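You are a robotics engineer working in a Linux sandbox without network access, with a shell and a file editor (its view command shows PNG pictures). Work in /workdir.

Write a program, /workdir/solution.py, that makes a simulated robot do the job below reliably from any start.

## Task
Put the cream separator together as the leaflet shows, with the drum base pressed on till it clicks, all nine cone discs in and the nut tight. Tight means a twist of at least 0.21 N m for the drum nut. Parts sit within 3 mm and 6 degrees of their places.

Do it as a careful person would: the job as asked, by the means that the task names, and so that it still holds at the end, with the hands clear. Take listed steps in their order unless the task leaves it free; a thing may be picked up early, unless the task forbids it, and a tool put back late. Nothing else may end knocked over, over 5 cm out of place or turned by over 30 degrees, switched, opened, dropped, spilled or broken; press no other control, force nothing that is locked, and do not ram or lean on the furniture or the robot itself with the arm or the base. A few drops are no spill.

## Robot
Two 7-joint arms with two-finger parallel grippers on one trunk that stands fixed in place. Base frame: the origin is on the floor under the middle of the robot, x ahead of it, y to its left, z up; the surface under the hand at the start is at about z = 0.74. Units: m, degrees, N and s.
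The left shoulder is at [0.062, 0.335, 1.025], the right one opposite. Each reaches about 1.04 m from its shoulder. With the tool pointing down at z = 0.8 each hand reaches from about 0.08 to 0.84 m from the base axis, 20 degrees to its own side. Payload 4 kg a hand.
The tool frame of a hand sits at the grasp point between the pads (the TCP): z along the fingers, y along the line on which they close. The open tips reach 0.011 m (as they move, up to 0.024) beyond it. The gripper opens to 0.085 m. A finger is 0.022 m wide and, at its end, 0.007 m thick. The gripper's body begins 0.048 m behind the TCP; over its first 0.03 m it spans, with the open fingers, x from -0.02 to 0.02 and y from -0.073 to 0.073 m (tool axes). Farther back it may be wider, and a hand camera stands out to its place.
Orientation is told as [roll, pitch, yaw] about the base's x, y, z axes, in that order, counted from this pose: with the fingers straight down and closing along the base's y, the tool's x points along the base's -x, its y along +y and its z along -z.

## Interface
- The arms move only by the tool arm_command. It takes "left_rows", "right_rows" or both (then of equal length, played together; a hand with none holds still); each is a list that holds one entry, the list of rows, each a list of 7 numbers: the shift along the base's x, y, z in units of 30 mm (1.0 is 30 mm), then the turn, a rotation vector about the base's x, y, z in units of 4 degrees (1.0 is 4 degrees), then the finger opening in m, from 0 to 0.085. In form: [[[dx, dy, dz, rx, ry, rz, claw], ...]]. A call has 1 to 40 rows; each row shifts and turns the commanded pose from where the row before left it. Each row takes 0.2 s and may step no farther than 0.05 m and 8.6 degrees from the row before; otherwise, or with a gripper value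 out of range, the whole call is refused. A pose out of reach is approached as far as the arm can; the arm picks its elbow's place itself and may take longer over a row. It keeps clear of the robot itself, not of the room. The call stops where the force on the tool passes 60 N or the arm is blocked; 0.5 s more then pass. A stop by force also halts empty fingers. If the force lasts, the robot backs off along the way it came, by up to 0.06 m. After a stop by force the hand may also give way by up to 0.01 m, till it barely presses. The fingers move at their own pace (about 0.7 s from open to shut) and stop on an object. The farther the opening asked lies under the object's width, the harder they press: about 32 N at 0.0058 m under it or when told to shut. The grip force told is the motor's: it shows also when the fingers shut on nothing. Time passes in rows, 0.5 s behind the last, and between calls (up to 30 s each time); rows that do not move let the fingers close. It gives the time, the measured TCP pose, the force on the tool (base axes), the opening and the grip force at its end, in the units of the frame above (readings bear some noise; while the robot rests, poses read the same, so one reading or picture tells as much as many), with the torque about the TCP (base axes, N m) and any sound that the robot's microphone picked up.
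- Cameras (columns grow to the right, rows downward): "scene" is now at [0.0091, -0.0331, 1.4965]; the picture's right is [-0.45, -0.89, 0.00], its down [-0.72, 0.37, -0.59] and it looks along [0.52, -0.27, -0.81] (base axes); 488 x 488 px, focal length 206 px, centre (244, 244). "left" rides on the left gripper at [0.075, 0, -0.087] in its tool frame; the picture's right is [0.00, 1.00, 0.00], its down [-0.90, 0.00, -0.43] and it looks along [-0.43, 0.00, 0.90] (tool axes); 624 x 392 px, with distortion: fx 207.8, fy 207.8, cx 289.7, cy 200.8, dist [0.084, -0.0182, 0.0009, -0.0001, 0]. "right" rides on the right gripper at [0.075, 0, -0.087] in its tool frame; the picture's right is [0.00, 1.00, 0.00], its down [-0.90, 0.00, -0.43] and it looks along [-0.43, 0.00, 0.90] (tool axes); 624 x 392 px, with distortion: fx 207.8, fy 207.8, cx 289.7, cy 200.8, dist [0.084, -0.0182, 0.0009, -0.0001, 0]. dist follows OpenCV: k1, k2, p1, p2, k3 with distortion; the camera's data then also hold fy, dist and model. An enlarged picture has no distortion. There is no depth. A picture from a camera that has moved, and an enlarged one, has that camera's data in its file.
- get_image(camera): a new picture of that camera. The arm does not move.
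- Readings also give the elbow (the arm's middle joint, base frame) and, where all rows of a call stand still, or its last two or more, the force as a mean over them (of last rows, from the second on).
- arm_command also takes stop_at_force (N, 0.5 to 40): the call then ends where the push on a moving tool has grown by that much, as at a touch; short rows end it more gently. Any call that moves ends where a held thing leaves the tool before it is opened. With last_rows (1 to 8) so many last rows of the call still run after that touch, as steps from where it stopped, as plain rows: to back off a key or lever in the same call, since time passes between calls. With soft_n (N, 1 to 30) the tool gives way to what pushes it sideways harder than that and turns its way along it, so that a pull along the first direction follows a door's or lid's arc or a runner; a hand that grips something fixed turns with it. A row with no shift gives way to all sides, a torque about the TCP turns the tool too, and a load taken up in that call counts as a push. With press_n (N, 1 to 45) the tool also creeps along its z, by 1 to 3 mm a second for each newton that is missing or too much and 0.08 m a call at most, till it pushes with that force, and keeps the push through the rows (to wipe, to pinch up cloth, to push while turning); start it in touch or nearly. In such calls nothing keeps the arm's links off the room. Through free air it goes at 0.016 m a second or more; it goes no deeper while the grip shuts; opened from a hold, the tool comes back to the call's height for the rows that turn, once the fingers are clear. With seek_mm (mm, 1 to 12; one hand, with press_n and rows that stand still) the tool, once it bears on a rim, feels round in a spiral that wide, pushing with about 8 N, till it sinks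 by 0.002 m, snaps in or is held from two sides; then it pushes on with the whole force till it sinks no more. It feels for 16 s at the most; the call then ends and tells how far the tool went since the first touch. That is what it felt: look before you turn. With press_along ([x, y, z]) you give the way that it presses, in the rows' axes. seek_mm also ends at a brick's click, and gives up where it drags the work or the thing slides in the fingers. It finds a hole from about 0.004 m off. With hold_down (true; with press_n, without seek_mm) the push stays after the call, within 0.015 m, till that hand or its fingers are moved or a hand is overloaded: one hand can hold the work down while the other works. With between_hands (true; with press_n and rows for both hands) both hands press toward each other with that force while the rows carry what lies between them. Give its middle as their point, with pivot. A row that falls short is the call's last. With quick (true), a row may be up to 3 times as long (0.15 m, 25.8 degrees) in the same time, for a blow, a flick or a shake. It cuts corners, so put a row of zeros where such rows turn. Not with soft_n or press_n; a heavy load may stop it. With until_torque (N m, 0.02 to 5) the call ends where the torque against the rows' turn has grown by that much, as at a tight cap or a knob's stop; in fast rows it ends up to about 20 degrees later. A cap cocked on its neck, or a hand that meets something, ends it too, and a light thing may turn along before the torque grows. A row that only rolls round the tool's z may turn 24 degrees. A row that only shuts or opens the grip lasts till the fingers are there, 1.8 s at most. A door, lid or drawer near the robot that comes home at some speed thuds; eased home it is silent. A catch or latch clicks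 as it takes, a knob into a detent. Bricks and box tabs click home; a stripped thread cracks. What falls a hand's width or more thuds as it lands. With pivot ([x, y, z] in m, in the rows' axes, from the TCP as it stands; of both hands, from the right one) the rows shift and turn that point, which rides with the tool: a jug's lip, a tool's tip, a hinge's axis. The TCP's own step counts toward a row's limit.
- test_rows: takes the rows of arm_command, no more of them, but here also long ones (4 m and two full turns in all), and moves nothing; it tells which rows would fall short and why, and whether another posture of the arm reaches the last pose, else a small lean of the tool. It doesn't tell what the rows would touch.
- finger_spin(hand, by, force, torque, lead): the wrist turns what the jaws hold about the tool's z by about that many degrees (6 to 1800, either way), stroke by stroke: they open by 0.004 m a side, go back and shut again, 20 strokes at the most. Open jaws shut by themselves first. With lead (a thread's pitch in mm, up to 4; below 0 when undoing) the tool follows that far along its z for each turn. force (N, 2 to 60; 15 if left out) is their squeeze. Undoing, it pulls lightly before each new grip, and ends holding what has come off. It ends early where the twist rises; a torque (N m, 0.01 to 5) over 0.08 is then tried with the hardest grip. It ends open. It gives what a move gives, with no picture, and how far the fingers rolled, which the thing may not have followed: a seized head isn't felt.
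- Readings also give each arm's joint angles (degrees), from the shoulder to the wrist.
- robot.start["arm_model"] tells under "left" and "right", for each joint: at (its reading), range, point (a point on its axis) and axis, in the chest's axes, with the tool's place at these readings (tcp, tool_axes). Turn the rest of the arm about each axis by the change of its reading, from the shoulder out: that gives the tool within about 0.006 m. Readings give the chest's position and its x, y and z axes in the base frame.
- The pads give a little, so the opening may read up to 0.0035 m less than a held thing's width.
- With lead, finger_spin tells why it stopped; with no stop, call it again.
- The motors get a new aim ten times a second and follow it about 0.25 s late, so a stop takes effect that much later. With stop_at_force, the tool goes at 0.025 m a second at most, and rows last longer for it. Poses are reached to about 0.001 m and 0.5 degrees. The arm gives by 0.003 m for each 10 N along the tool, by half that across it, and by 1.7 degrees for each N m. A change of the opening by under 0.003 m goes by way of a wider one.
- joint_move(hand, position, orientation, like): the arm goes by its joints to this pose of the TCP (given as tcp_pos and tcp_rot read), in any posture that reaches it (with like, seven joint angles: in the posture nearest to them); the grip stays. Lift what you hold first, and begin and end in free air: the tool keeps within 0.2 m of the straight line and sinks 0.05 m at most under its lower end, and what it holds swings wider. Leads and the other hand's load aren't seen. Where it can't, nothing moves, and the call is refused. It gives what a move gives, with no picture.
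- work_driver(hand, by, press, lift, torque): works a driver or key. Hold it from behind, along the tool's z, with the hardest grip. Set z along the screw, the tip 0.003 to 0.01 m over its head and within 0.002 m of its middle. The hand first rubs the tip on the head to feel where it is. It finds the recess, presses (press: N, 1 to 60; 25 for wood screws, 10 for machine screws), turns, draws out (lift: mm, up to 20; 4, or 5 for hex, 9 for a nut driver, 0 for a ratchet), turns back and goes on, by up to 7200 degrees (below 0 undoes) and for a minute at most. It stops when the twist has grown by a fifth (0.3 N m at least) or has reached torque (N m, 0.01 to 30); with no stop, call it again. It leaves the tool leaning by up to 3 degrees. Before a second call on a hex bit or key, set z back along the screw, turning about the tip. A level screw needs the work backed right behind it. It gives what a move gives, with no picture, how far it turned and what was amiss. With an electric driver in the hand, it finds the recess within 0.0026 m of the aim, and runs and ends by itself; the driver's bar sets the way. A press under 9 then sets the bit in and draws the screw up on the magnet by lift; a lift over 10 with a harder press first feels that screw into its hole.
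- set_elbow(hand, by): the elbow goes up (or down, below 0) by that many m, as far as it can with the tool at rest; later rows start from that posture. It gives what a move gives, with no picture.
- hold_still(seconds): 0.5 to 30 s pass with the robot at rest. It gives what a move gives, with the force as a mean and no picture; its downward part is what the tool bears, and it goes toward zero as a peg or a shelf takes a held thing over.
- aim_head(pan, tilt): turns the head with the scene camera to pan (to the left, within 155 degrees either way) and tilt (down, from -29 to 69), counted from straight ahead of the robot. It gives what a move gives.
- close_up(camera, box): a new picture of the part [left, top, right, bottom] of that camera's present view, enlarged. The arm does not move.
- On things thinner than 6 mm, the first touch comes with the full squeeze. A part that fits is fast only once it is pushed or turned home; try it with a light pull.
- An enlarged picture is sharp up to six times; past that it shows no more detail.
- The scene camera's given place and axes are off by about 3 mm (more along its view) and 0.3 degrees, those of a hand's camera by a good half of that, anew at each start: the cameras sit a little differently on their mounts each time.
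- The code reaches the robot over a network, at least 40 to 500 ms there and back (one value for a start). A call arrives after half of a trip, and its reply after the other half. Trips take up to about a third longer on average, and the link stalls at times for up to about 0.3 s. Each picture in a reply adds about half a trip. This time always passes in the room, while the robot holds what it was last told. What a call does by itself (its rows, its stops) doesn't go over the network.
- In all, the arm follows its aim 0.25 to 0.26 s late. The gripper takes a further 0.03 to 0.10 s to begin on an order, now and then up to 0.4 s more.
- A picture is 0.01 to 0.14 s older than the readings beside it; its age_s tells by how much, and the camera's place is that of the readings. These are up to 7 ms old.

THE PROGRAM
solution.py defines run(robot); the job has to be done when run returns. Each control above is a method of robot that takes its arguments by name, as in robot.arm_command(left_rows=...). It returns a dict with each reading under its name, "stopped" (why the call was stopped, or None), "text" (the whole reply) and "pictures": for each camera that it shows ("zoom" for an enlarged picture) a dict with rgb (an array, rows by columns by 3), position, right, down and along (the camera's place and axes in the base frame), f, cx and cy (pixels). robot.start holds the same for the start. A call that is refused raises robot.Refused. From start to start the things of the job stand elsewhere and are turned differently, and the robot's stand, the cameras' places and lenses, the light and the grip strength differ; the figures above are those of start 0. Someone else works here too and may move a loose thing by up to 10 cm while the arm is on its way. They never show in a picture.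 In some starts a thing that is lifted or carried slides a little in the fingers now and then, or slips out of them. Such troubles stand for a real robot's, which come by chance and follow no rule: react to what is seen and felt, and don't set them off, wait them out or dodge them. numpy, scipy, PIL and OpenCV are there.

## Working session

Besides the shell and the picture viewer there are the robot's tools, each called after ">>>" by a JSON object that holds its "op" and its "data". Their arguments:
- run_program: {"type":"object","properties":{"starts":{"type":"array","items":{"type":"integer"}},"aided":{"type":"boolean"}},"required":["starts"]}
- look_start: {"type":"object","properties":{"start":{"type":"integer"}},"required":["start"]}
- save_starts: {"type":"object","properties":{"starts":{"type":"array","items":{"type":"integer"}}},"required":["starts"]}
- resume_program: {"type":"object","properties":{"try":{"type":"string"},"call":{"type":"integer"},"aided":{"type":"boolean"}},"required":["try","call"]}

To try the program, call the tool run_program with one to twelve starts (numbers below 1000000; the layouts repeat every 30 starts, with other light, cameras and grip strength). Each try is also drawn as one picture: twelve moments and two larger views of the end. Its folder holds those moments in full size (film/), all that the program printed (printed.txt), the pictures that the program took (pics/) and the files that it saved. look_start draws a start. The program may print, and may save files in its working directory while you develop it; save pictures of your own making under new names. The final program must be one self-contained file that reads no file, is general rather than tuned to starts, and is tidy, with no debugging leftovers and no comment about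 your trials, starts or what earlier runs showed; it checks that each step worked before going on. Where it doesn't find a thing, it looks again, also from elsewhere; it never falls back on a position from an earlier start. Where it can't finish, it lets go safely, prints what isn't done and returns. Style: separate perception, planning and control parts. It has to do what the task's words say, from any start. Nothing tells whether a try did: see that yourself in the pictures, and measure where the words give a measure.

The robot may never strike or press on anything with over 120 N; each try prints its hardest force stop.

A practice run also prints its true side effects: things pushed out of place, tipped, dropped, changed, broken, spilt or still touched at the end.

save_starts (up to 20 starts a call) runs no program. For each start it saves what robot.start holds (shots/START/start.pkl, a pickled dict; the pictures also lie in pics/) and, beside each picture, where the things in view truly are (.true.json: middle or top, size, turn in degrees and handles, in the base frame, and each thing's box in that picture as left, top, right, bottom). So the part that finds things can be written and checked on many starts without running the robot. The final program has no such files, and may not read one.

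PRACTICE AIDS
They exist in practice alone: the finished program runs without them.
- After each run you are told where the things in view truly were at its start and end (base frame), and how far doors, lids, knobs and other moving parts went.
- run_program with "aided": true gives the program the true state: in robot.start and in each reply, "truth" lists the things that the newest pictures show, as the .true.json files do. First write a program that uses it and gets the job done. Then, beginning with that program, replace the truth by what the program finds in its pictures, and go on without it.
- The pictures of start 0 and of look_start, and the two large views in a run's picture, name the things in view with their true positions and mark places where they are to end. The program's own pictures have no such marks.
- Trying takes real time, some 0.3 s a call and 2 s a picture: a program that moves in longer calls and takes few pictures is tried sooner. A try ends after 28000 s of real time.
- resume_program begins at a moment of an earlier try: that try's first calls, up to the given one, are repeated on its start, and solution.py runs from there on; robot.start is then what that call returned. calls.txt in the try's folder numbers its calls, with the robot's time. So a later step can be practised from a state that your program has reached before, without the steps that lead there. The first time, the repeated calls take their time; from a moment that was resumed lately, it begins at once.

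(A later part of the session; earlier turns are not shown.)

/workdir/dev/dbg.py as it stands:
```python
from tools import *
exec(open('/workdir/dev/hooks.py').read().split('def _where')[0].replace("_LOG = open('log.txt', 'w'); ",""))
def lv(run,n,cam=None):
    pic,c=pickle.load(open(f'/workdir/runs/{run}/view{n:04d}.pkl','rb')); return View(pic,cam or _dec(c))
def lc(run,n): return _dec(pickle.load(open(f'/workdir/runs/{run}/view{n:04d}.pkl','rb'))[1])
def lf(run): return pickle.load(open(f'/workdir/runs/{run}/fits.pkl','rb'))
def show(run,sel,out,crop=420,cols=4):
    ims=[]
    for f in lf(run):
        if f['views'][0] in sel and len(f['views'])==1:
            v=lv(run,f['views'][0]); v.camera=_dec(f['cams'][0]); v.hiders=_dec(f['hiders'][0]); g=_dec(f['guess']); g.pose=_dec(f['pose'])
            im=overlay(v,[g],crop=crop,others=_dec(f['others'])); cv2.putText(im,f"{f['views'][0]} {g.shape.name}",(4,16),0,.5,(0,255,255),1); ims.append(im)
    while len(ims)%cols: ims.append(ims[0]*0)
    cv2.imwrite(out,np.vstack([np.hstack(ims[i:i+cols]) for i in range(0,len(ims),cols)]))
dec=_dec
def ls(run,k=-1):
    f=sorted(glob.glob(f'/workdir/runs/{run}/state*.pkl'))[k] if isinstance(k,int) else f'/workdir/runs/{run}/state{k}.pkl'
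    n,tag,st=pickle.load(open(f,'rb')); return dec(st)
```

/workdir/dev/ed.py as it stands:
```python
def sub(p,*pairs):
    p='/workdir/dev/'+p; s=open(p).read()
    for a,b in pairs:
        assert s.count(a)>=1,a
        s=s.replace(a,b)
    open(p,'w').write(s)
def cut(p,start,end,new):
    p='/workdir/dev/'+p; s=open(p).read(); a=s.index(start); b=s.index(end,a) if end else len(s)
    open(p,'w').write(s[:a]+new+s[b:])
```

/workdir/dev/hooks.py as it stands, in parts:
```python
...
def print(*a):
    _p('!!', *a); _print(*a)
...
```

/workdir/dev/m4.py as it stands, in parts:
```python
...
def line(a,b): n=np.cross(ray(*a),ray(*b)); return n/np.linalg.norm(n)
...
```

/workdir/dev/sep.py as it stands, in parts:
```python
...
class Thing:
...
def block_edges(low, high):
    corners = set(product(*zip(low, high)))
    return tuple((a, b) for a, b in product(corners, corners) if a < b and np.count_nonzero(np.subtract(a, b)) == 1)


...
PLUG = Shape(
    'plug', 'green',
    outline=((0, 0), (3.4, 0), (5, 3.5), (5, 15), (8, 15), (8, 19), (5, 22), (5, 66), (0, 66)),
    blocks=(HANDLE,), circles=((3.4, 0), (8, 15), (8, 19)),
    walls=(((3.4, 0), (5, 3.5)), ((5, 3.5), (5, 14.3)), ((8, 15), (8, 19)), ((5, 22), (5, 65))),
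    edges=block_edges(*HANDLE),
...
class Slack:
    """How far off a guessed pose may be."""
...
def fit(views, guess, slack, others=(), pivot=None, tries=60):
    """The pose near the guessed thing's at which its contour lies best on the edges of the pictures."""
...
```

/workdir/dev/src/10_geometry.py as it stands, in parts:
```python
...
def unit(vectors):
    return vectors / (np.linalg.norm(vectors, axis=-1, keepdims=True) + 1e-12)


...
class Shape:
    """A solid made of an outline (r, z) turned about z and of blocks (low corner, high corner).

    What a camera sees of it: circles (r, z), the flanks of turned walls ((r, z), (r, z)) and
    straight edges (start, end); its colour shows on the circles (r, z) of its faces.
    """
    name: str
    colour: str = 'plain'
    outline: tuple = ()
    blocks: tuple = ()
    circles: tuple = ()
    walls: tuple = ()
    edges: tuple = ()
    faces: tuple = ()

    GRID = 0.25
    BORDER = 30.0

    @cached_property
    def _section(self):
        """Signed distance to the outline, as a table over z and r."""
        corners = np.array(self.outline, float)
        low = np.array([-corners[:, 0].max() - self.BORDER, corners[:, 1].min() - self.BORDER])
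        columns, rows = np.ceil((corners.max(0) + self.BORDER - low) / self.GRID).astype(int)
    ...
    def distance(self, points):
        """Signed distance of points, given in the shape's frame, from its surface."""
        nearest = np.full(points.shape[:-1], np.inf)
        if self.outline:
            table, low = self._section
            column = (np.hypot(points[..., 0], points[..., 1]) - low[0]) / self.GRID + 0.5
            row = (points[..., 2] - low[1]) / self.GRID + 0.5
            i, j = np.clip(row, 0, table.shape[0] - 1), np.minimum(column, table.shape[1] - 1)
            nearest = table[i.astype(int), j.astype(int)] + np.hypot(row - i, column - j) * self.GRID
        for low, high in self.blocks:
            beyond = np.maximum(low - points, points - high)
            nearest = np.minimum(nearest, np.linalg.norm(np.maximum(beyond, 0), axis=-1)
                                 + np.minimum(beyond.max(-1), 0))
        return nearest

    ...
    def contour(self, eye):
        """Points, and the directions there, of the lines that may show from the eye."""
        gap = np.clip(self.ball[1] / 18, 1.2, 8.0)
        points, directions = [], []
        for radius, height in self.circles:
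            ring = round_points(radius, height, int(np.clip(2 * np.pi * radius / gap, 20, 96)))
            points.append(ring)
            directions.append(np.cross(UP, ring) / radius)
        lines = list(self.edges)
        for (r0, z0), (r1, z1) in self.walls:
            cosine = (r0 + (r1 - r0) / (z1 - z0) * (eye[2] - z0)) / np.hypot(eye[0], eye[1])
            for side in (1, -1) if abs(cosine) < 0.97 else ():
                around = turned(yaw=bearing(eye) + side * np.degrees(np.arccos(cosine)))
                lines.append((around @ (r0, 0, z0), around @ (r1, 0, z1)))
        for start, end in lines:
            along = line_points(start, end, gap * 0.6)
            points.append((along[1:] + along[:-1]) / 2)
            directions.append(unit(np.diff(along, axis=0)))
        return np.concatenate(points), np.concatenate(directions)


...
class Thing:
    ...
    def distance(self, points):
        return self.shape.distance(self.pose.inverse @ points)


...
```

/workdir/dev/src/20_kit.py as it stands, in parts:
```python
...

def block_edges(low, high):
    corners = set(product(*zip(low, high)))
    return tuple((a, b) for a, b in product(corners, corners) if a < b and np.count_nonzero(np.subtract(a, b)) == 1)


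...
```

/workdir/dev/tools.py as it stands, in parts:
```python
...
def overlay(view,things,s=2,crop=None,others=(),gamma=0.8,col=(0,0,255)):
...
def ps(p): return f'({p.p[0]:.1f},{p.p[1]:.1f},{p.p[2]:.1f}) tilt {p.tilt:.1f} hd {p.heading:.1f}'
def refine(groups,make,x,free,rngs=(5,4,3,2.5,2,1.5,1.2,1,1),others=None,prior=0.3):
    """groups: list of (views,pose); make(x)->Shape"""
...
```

View /workdir/v/a.png

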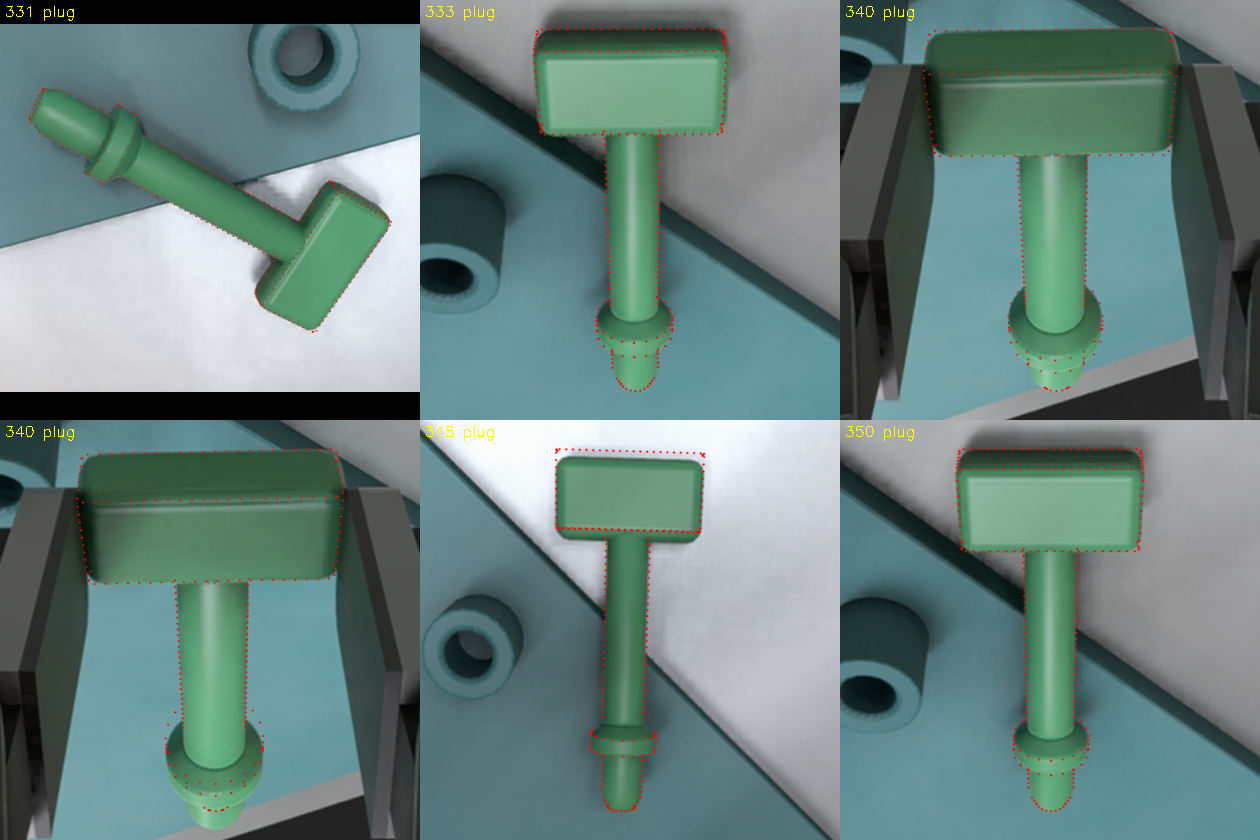

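```bash
cd /workdir/dev; cat tools.py ba.py ba3.py; python3 - <<'E'
from dbg import *
ims=[]
for n in (77,85,87,91):
    v=lv('015_start2',n); im=v.raw['rgb'] if hasattr(v,'raw') else v.rgb
    im=np.clip(v.rgb,0,255).astype(np.uint8)[...,::-1]; print(im.shape); ims.append(cv2.resize(im,(768,482)))
cv2.imwrite('/workdir/v/a.png',np.vstack([np.hstack(ims[:2]),np.hstack(ims[2:])]))
E
```

```text
import sys,pickle,time,os,glob,json
sys.path.insert(0,'/workdir/dev')
os.system('python3 /workdir/dev/build.py')
from sep import *
from mont import mont
np.set_printoptions(precision=2,suppress=True,linewidth=170)
def overlay(view,things,s=2,crop=None,others=(),gamma=0.8,col=(0,0,255)):
    im=cv2.resize(view.rgb[...,::-1],None,fx=s,fy=s,interpolation=cv2.INTER_CUBIC); im=(255*(np.clip(im,0,255)/255.)**gamma).astype(np.uint8); A=[]
    for t in things:
        if not (t.shape.circles or t.shape.edges): continue
        P,_=t.shape.contour(t.pose.inverse@view.camera.p); P=t.pose@P
        for u in view.project(P[view.sees(P,[t,*others])]):
            cv2.circle(im,(int(u[0]*s*8-4),int(u[1]*s*8-4)),int(3+2.5*s),col,-1,cv2.LINE_AA,3); A.append(u*s)
    if crop and A:
        A=np.array(A); c=(A.min(0)+A.max(0))/2; h=max(np.ptp(A,axis=0))*0.58
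        M=np.array([[crop/2/h,0,crop/2-c[0]*crop/2/h],[0,crop/2/h,crop/2-c[1]*crop/2/h]]); im=cv2.warpAffine(im,M,(crop,crop),flags=cv2.INTER_AREA)
    return im
def ps(p): return f'({p.p[0]:.1f},{p.p[1]:.1f},{p.p[2]:.1f}) tilt {p.tilt:.1f} hd {p.heading:.1f}'
def refine(groups,make,x,free,rngs=(5,4,3,2.5,2,1.5,1.2,1,1),others=None,prior=0.3):
    """groups: list of (views,pose); make(x)->Shape"""
    x=np.array(x,float); poses=[g[1] for g in groups]; n=len(free); x0=x.copy()
    for rng in rngs:
        s0=make(x); ss=[]
        for i in free:
            y=x.copy(); y[i]+=1e-4; s=make(y); s.__dict__['ball']=s0.ball; ss.append(s)
        J=[];r=[];W=[]
        for gi,(V,_) in enumerate(groups):
            pose=poses[gi]
            for v in V:
                eye=pose.inverse@v.camera.p; P,D=s0.contour(eye); Pw=pose@P; vis=v.sees(Pw,[Thing(s0,pose)]); px=v.project(Pw[vis]); t=unit(v.project(Pw[vis]+0.01*D[vis]@pose.R.T)-px); nr=t[:,::-1]*(1,-1)
                j=np.zeros((vis.sum(),n+6*len(groups)))
                for k,s in enumerate(ss):
                    Q=s.contour(eye)[0]
                    if len(Q)==len(P): j[:,k]=((v.project(pose@Q[vis])-px)*nr).sum(1)/1e-4
                for k in range(6): j[:,n+6*gi+k]=((v.project(pose.stepped(np.eye(6)[k]*1e-3)@P[vis])-px)*nr).sum(1)/1e-3
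                o,e=edges_across(v,px,t,3*rng); w=e*np.exp(-.5*(o/rng)**2); b=w.argmax(1); i=np.arange(len(b))
                J.append(j); r.append(o[i,b]); W.append(w[i,b])
        J,r,W=map(np.concatenate,(J,r,W)); pr=np.r_[np.full(n,prior),np.full(6*len(groups),0.05)]
        d=np.linalg.solve(J.T@(J*W[:,None])+np.diag(pr),J.T@(r*W)+pr*np.r_[(x0-x)[free],np.zeros(6*len(groups))])
        x[free]+=d[:n]; poses=[p.stepped(d[n+6*i:n+6*i+6]) for i,p in enumerate(poses)]
    return x,poses,np.mean(W>0.2)
def circ(shape,circles=None):
    from dataclasses import replace
    c=np.array(circles or shape.circles,float)
    return (lambda x: replace(shape,circles=tuple(map(tuple,x.reshape(-1,2))))),c.ravel(),[i for i in range(c.size) if i!=1]
def truth(st): return json.load(open(f'/workdir/shots/{st}/pics/000_scene.true.json'))['things']
def load7(st):
    L=pickle.load(open(f'/workdir/runs/007_start{st}/log.pkl','rb')); C={h:Camera(p) for h,p in L[5]['start']['pictures'].items()}
    return [View(z,C[z['hand']]) for z in L[:5]]
import pickle, sys, numpy as np, cv2
sys.path.insert(0,'dev')
from lib0 import *
from scipy.optimize import least_squares
def inside(poly,rz):
    poly=np.array(poly,float)
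    m=np.zeros((1500,1000),np.uint8); cv2.fillPoly(m,[np.round((poly+[0,10])*10).astype(np.int32)],1)
    m[:,:8]=m[:,8:9]
    m=cv2.erode(m,np.ones((7,7),np.uint8),borderType=cv2.BORDER_REPLICATE)
    i=np.clip((rz[...,1]+10)*10,0,1499).astype(int); j=np.clip(rz[...,0]*10,0,999).astype(int)
    return m[i,j]>0
def Rof(t): return Rot.from_rotvec([t[0],t[1],0]).as_matrix()
def corrected(z,c):
    A=np.stack([z['right'],z['down'],z['along']],1); A2=A@Rot.from_rotvec(c[3:]).as_matrix()
    return dict(z,position=z['position']+A@c[:3],right=A2[:,0],down=A2[:,1],along=A2[:,2])
def pts(pose,rz,th):
    return pose[:3]+np.stack([rz[:,0]*np.cos(th),rz[:,0]*np.sin(th),rz[:,1]],1)/1000@Rof(pose[3:]).T
def match(z,pose,edges,poly,rng,n=72):
    k=np.repeat(np.arange(len(edges)),n); th=np.tile(np.linspace(0,2*np.pi,n,endpoint=False),len(edges))
    P=pts(pose,edges[k],th)
    d=z['position']-P; d/=np.linalg.norm(d,axis=1,keepdims=True)
    Q=((P[:,None]+d[:,None]*np.arange(1.0,160,0.8)[None,:,None]/1000)-pose[:3])@Rof(pose[3:])*1000
    vis=~inside(poly,np.stack([np.hypot(Q[...,0],Q[...,1]),Q[...,2]],-1)).any(1)
    uv=proj(z,P); t=proj(z,pts(pose,edges[k],th+1e-3))-uv; t/=np.linalg.norm(t,axis=1,keepdims=True); nr=np.stack([t[:,1],-t[:,0]],1)
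    s=np.arange(-rng-1.5,rng+1.51,0.25)
    S=(uv[:,None]+nr[:,None]*s[None,:,None]-0.5).astype('f')
    if 'b' not in z: z['b']=cv2.GaussianBlur(z['rgb'].astype('f'),(0,0),0.7)
    prof=sum(cv2.remap(z['b'],(S[...,0]+o*t[:,:1]).astype('f'),(S[...,1]+o*t[:,1:]).astype('f'),cv2.INTER_LINEAR) for o in (-1.5,0,1.5))/3
    g=np.linalg.norm(prof[:,4:]-prof[:,:-4],axis=-1); s=s[2:-2]
    pk=(g[:,1:-1]>=g[:,2:])&(g[:,1:-1]>g[:,:-2]); sc=pk*np.sqrt(g[:,1:-1])*np.exp(-0.5*(s[1:-1]/rng)**2*2)
    j=sc.argmax(1)+1; i=np.arange(len(j))
    a,b,c=g[i,j-1],g[i,j],g[i,j+1]; off=s[j]+0.25*0.5*(a-c)/np.minimum(a-2*b+c,-1e-6)
    H,W=z['rgb'].shape[:2]
    ok=vis&(sc.max(1)>0)&(b>5)&(uv[:,0]>5)&(uv[:,0]<W-5)&(uv[:,1]>5)&(uv[:,1]<H-5)
    return k[ok],th[ok],(uv+nr*off[:,None])[ok],nr[ok],vis,uv
def solve(L,parts,cal,free_cal=True,free_edges=True,rngs=(4,3,2,2,1.5)):
    for rng in rngs:
        M=[]
        for z in L:
            if z['tag'] in parts:
                p=parts[z['tag']]; m=match(corrected(z,cal[z['hand']]),p['pose'],p['edges'],p['poly'],rng); M.append((z,m))
        def unpack(x):
            i=0;c={};pp={}
            for h in cal: c[h]=cal[h]+x[i:i+6]*1e-3*free_cal; i+=6
            for n,p in parts.items():
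                po=p['pose']+x[i:i+5]*1e-3*np.array([1,1,1,p.get('tilt',0),p.get('tilt',0)]); i+=5
                e=p['edges']+x[i:i+p['edges'].size].reshape(-1,2)*free_edges; i+=p['edges'].size
                e[0,1]=p['edges'][0,1]
                pp[n]=(po,e)
            return c,pp
        def res(x):
            c,pp=unpack(x); o=[]
            for z,(k,th,uv,nr,_,_) in M:
                po,e=pp[z['tag']]; o.append(((proj(corrected(z,c[z['hand']]),pts(po,e[k],th))-uv)*nr).sum(1))
            return np.concatenate(o+[x*0.05]+[np.r_[c[h][:3]/0.002,c[h][3:]/0.003]*3 for h in c])
        n=6*len(cal)+sum(5+p['edges'].size for p in parts.values()); x=np.zeros(n)
        for it in range(3):
            r=res(x); J=np.stack([(res(x+1e-3*np.eye(n)[i])-r)/1e-3 for i in range(n)],1)
            w=1/(1+(r/(rng/3))**2); w[-n-6*len(cal):]=1
            x=x-np.linalg.solve(J.T@(J*w[:,None]),J.T@(r*w))
        c,pp=unpack(x); cal.update(c)
        for n_,(po,e) in pp.items(): parts[n_]['pose']=po; parts[n_]['edges']=e
    for h in cal: print(h,cal[h][:3]*1000,np.degrees(cal[h][3:]))
    for n_,p in parts.items():
        print(n_,p['pose'][:3],np.degrees(p['pose'][3:]),' '.join(f'({a:.2f},{b:.2f})' for a,b in p['edges']))
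        st=[]
        for z,(k,th,uv,nr,vis,_) in M:
            if z['tag']==n_:
                r=((proj(corrected(z,cal[z['hand']]),pts(p['pose'],p['edges'][k],th))-uv)*nr).sum(1)
                st.append(f'{np.median(np.abs(r)):.2f}['+' '.join(f'{int(100*((np.abs(r)<0.7)&(k==j)).sum()/max(1,vis.reshape(-1,72)[j].sum()))}' for j in range(len(p['edges'])))+']')
        print('     ',*st)
def draw(z,p,cal,s=2):
    im=cv2.resize(z['rgb'][...,::-1],None,fx=s,fy=s,interpolation=cv2.INTER_CUBIC)
    m=match(corrected(z,cal[z['hand']]),p['pose'],p['edges'],p['poly'],2)
    for u in m[5][m[4]]: cv2.circle(im,(int(u[0]*s*8-4),int(u[1]*s*8-4)),8,(0,0,255),-1,cv2.LINE_AA,3)
    return im
def P(pose,edges,poly,tilt=0): return dict(pose=np.array(pose,float),edges=np.array(edges,float),poly=poly,tilt=tilt)
from dbg import *
from dataclasses import replace
np.set_printoptions(precision=2)
D={}
for ri,n,p,V in pickle.load(open('/workdir/v/ba2.pkl','rb')): D[(n,ri)]=(V,p)
def grp(*shs): return [(V,fit(V,Thing(sh,p),Slack(1.5,1.5,2,3),tries=100).pose) for sh in shs for (n,ri),(V,p) in D.items() if n==sh.name]
def mk(x): return replace(MILK_SPOUT,edges=(((59,-x[0],x[1]),(102.6,-x[0],x[2])),((59,x[0],x[1]),(102.6,x[0],x[2]))))
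G=grp(MILK_SPOUT,CREAM_SPOUT); x,P,m=refine(G,mk,[8.3,20.2,14],[0,1,2]); print('spout',x,m,[ps(p) for p in P])
ims=[overlay(v,[Thing(mk(x),P[0])],crop=400) for v in G[0][0][1:4]]
def mk(x): L=((59,-x[0],x[1]),(x[3],x[0],x[2])); return replace(HOUSING,edges=tuple(sorted(block_edges(*L))))
G=grp(HOUSING); x,P,m=refine(G,mk,[22.8,11.3,42.5,69.3],[0,1,2,3]); print('label',x,m,[ps(p) for p in P])
ims+=[overlay(G[0][0][1],[Thing(mk(x),P[0])],crop=400)]
def mk(x):
    H=((-x[0],-x[1],x[2]),(x[0],x[1],x[3]))
    return replace(PLUG,blocks=(H,),edges=tuple(sorted(block_edges(*H))),circles=((x[4],0),(x[5],x[6]),(x[5],x[7])),walls=(((x[4],0),(x[8],3.5)),((x[8],3.5),(x[8],14.3)),((x[5],x[6]),(x[5],x[7])),((x[9],20),(x[9],65))))
G=grp(PLUG); x,P,m=refine(G,mk,[4.1,16.2,66.2,82.1,3.5,8,15,18.9,4.95,4.9],list(range(10))); print('plug',x,m,[(ps(p),p.R[2]) for p in P])
ims+=[overlay(v,[Thing(mk(x),p)],crop=400) for (V,_),p in zip(G,P) for v in V[1:3]]
cv2.imwrite('../v/a.png',np.vstack([np.hstack(ims[:4]),np.hstack(ims[4:8])]))
(388, 624, 3)
(388, 624, 3)
(388, 624, 3)
(388, 624, 3)
```

View /workdir/v/a.png

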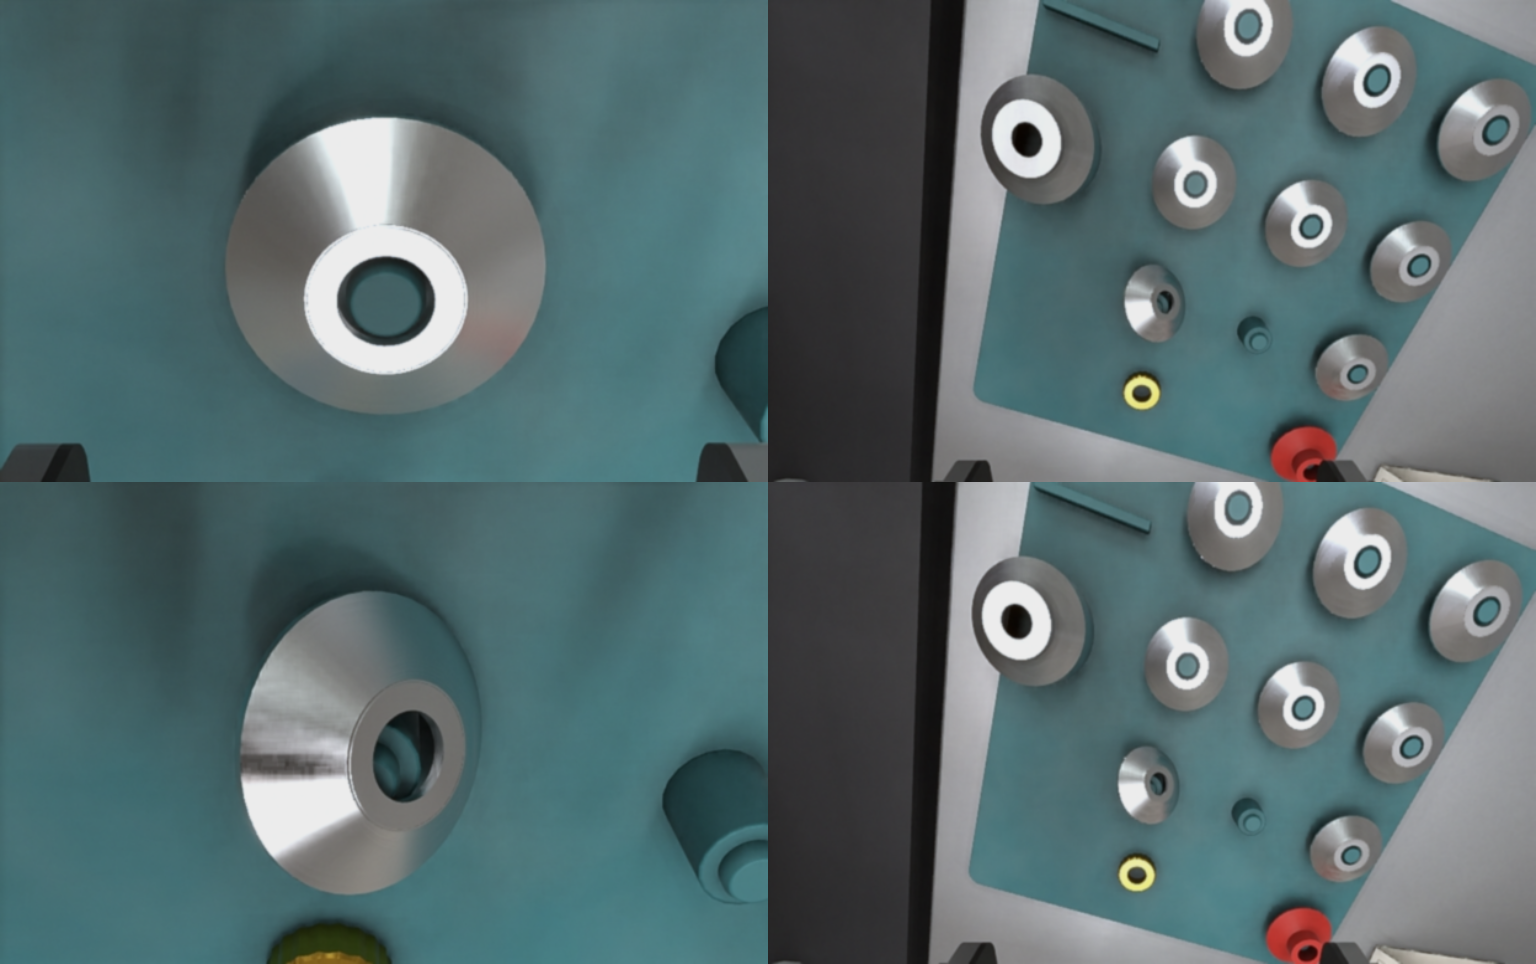

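```bash
cd /workdir/dev; cat > ba4.py <<'E'
from dbg import *
from dataclasses import replace
np.set_printoptions(precision=2)
run='015_start1'; F={f['views'][0]:f for f in lf(run)}
def V(*ns):
    o=[]
    for n in ns:
        v=lv(run,n); v.hiders=dec(F[n]['hiders'][0]); o.append(v)
    return o
G=[(V(331,333),dec(F[333]['pose'])),(V(348,350),dec(F[350]['pose']))]
G=[(v,fit(v,Thing(PLUG,p),Slack(2,3,3,3),tries=200).pose) for v,p in G]
D={}
for ri,n,p,W in pickle.load(open('/workdir/v/ba2.pkl','rb')):
    if n=='plug': G.append((W,fit(W,Thing(PLUG,p),Slack(1.5,1.5,2,3),tries=100).pose))
def mk(x):
    H=((-x[0],-x[1],x[2]),(x[0],x[1],x[3]))
    return replace(PLUG,blocks=(H,),edges=tuple(sorted(block_edges(*H))),circles=((x[4],0),(x[5],x[6]),(x[5],x[7])),walls=(((x[4],0),(x[8],3.5)),((x[8],3.5),(x[8],14.3)),((x[5],x[6]),(x[5],x[7])),((x[9],22),(x[9],65))))
for g in (G[:2],G[2:],G):
    x,P,m=refine(g,mk,[4.1,16.2,66.2,82.1,3.5,8,15,18.9,4.95,4.9],list(range(10)),prior=0.05); print('plug',x,m,[(ps(p),p.R[2].round(2)) for p in P])
ims=[overlay(v,[Thing(mk(x),p)],crop=500,s=3) for (W,_),p in zip(G,P) for v in W[:2]][:6]
cv2.imwrite('../v/a.png',np.vstack([np.hstack(ims[:3]),np.hstack(ims[3:6])]))
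E
python3 ba4.py
```

```text
plug [ 4.51 16.47 66.13 82.09  3.11  7.83 15.08 19.03  4.89  4.94] 0.8514531754574811 [('(456.7,-556.9,762.3) tilt 102.2 hd 134.3', array([-0.98, -0.  , -0.21])), ('(458.4,-558.0,762.6) tilt 101.4 hd 134.2', array([-0.98, -0.  , -0.2 ]))]
plug [ 4.2  16.03 65.81 82.25  3.44  7.91 15.01 18.98  4.98  5.01] 0.8132051817801922 [('(489.3,-670.7,757.1) tilt 92.7 hd -98.1', array([-1.  ,  0.01, -0.05])), ('(489.3,-670.7,757.1) tilt 92.7 hd -98.1', array([-1.  ,  0.01, -0.05])), ('(489.3,-670.7,757.1) tilt 92.7 hd -98.1', array([-1.  ,  0.01, -0.05])), ('(489.3,-670.7,757.1) tilt 92.7 hd -98.1', array([-1.  ,  0.01, -0.05])), ('(489.3,-670.7,757.1) tilt 92.7 hd -98.1', array([-1.  ,  0.01, -0.05])), ('(564.6,-740.9,752.9) tilt 90.2 hd -84.9', array([-1., -0., -0.])), ('(564.6,-740.9,752.9) tilt 90.2 hd -84.9', array([-1., -0., -0.])), ('(564.6,-740.9,752.9) tilt 90.2 hd -84.9', array([-1., -0., -0.])), ('(564.6,-740.9,752.9) tilt 90.2 hd -84.9', array([-1., -0., -0.])), ('(564.6,-740.9,752.9) tilt 90.2 hd -84.9', array([-1., -0., -0.]))]
plug [ 4.2  16.05 65.83 82.24  3.43  7.91 15.01 18.98  4.98  5.01] 0.8167998138524781 [('(456.8,-557.0,762.2) tilt 102.0 hd 131.3', array([-0.98,  0.01, -0.21])), ('(458.3,-557.8,762.0) tilt 101.0 hd 130.0', array([-0.98,  0.01, -0.19])), ('(489.3,-670.7,757.1) tilt 92.7 hd -98.7', array([-1.  ,  0.01, -0.05])), ('(489.3,-670.7,757.1) tilt 92.7 hd -98.7', array([-1.  ,  0.01, -0.05])), ('(489.3,-670.7,757.1) tilt 92.7 hd -98.7', array([-1.  ,  0.01, -0.05])), ('(489.3,-670.7,757.1) tilt 92.7 hd -98.7', array([-1.  ,  0.01, -0.05])), ('(489.3,-670.7,757.1) tilt 92.7 hd -98.7', array([-1.  ,  0.01, -0.05])), ('(564.6,-741.0,752.9) tilt 90.2 hd -99.1', array([-1., -0., -0.])), ('(564.6,-741.0,752.9) tilt 90.2 hd -99.1',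 array([-1., -0., -0.])), ('(564.6,-741.0,752.9) tilt 90.2 hd -99.1', array([-1., -0., -0.])), ('(564.6,-741.0,752.9) tilt 90.2 hd -99.1', array([-1., -0., -0.])), ('(564.6,-741.0,752.9) tilt 90.2 hd -99.1', array([-1., -0., -0.]))]
```

View /workdir/v/a.png

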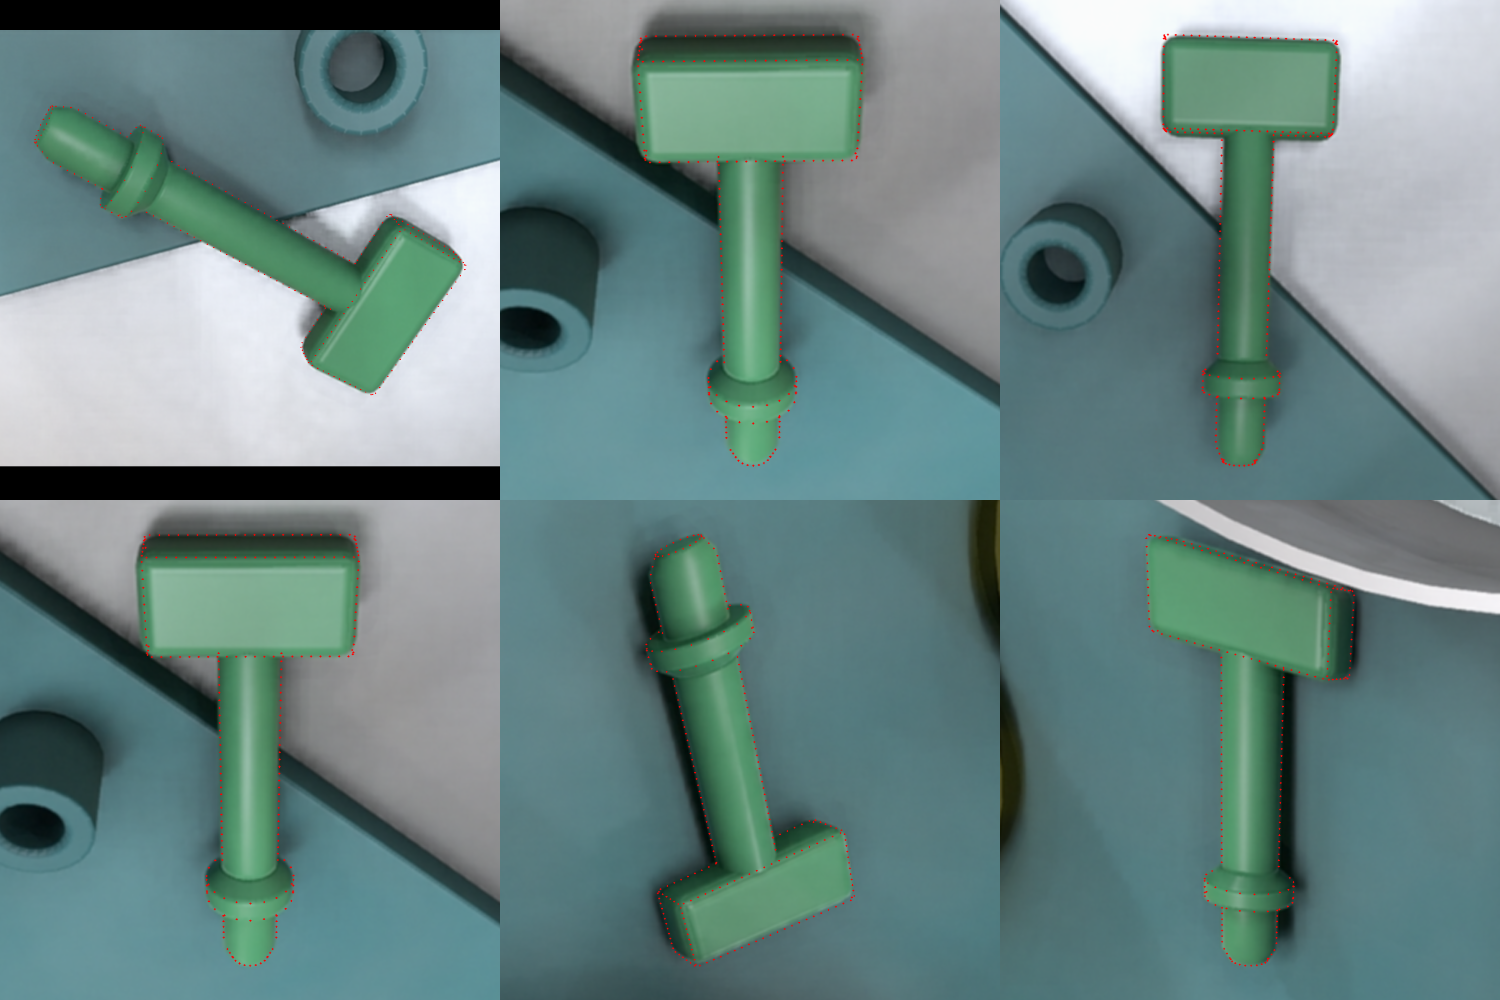

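```bash
cd /workdir/dev; python3 - <<'E'
from ed import *
sub('src/10_geometry.py',
("""    straight edges (start, end); its colour shows on the circles (r, z) of its faces.
""","""    straight edges (start, end); its colour shows on the circles (r, z) of its faces.
    Blocks and edges may be rounded.
"""),
("    faces: tuple = ()\n","    faces: tuple = ()\n    rounding: float = 0.0\n"),
("""            beyond = np.maximum(low - points, points - high)
            nearest = np.minimum(nearest, np.linalg.norm(np.maximum(beyond, 0), axis=-1)
                                 + np.minimum(beyond.max(-1), 0))
""","""            beyond = np.maximum(low - points, points - high) + self.rounding
            nearest = np.minimum(nearest, np.linalg.norm(np.maximum(beyond, 0), axis=-1)
                                 + np.minimum(beyond.max(-1), 0) - self.rounding)
"""),
("""        lines = list(self.edges)
""","""        lines = [np.add((start, end), side * unit(np.cross(eye - start, eye - end)))
                 for (start, end), side in product(self.edges, {self.rounding, -self.rounding})]
"""))
sub('src/20_kit.py',
("""def block_edges(low, high):
    corners = set(product(*zip(low, high)))
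""","""def block_edges(low, high, inset=0.0):
    corners = sorted(set(product(*zip(np.add(low, inset), np.subtract(high, inset)))))
"""))
sub('ba4.py',("edges=tuple(sorted(block_edges(*H)))","edges=block_edges(*H,x[10]),rounding=x[10]"),("[4.1,16.2,66.2,82.1,3.5,8,15,18.9,4.95,4.9],list(range(10))","[4.8,16.8,65.5,82.5,3.5,8,15,18.9,4.95,4.9,2],list(range(11))"),("[(ps(p),p.R[2].round(2)) for p in P]","[ps(p) for p in P][:3]"))
E
python3 ba4.py
```

```text
plug [ 4.17 16.76 65.24 82.54  3.41  7.85 14.96 18.92  4.9   4.96  1.11] 0.8998109640831758 ['(456.8,-557.1,762.1) tilt 101.9 hd 134.5', '(458.1,-557.7,761.9) tilt 101.2 hd 130.5']
plug [ 4.28 16.6  65.26 82.65  3.44  7.92 15.01 18.98  4.98  5.01  1.08] 0.8345808383233533 ['(489.3,-670.7,757.1) tilt 92.6 hd -93.5', '(489.3,-670.7,757.1) tilt 92.6 hd -93.5', '(489.3,-670.7,757.1) tilt 92.6 hd -93.5']
plug [ 4.27 16.61 65.26 82.64  3.44  7.92 15.01 18.98  4.98  5.01  1.08] 0.8425945195976413 ['(456.7,-557.0,762.1) tilt 101.9 hd 135.8', '(458.1,-557.6,761.7) tilt 101.2 hd 128.0', '(489.3,-670.7,757.1) tilt 92.6 hd -93.3']
```

View /workdir/v/a.png

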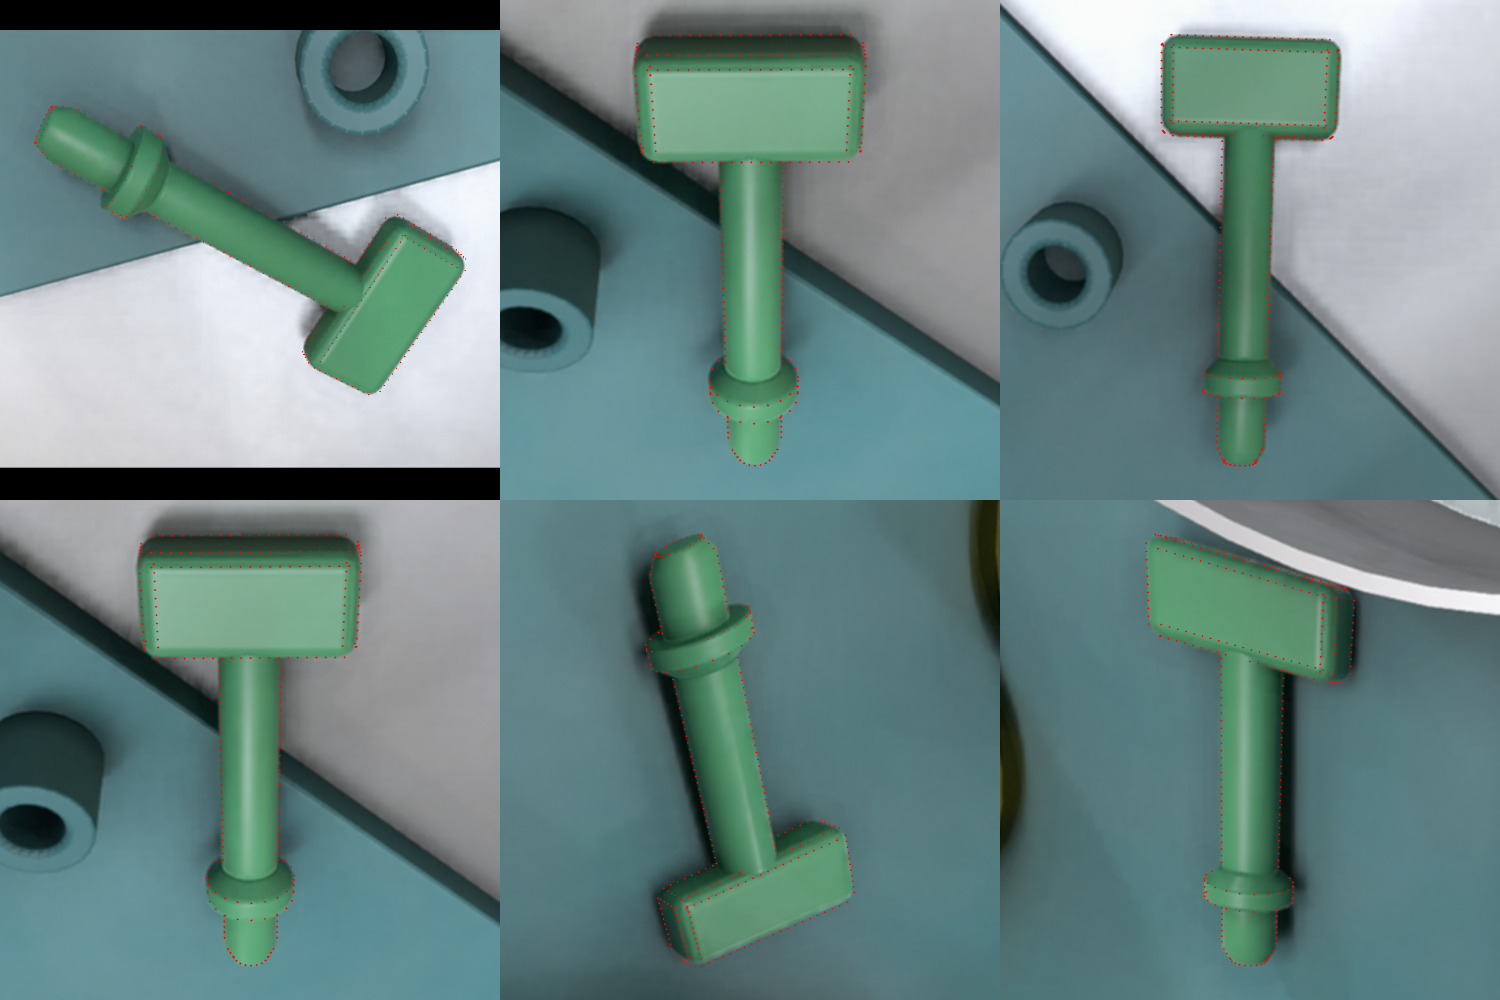

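```bash
cd /workdir/dev; python3 - <<'E'
from ed import *
sub('src/10_geometry.py',
("""                 for (start, end), side in product(self.edges, {self.rounding, -self.rounding})]
""","""                 for (start, end), side in product(self.edges, {self.rounding, -self.rounding})]
        lines = [line for line in lines if not self.rounding or self.distance(line.mean(0)) > -0.01]
"""))
E
python3 ba4.py
```

```text
plug [ 5.39 16.83 64.72 82.64  3.28  7.84 14.97 18.93  4.9   4.94  2.9 ] 0.9626865671641791 ['(456.8,-557.0,762.2) tilt 102.0 hd 136.0', '(458.2,-557.8,762.2) tilt 101.7 hd 125.2']
plug [ 5.2  16.96 64.87 82.98  3.44  7.92 15.01 18.98  4.98  5.01  3.34] 0.905300774270399 ['(489.3,-670.7,757.1) tilt 92.7 hd -96.8', '(489.3,-670.7,757.1) tilt 92.7 hd -96.8', '(489.3,-670.7,757.1) tilt 92.7 hd -96.8']
plug [ 5.2  16.96 64.86 82.97  3.44  7.91 15.01 18.98  4.98  5.01  3.34] 0.9077160834529198 ['(456.7,-557.0,762.1) tilt 101.9 hd 135.2', '(458.1,-557.6,761.9) tilt 101.5 hd 124.6', '(489.3,-670.7,757.1) tilt 92.7 hd -96.7']
```

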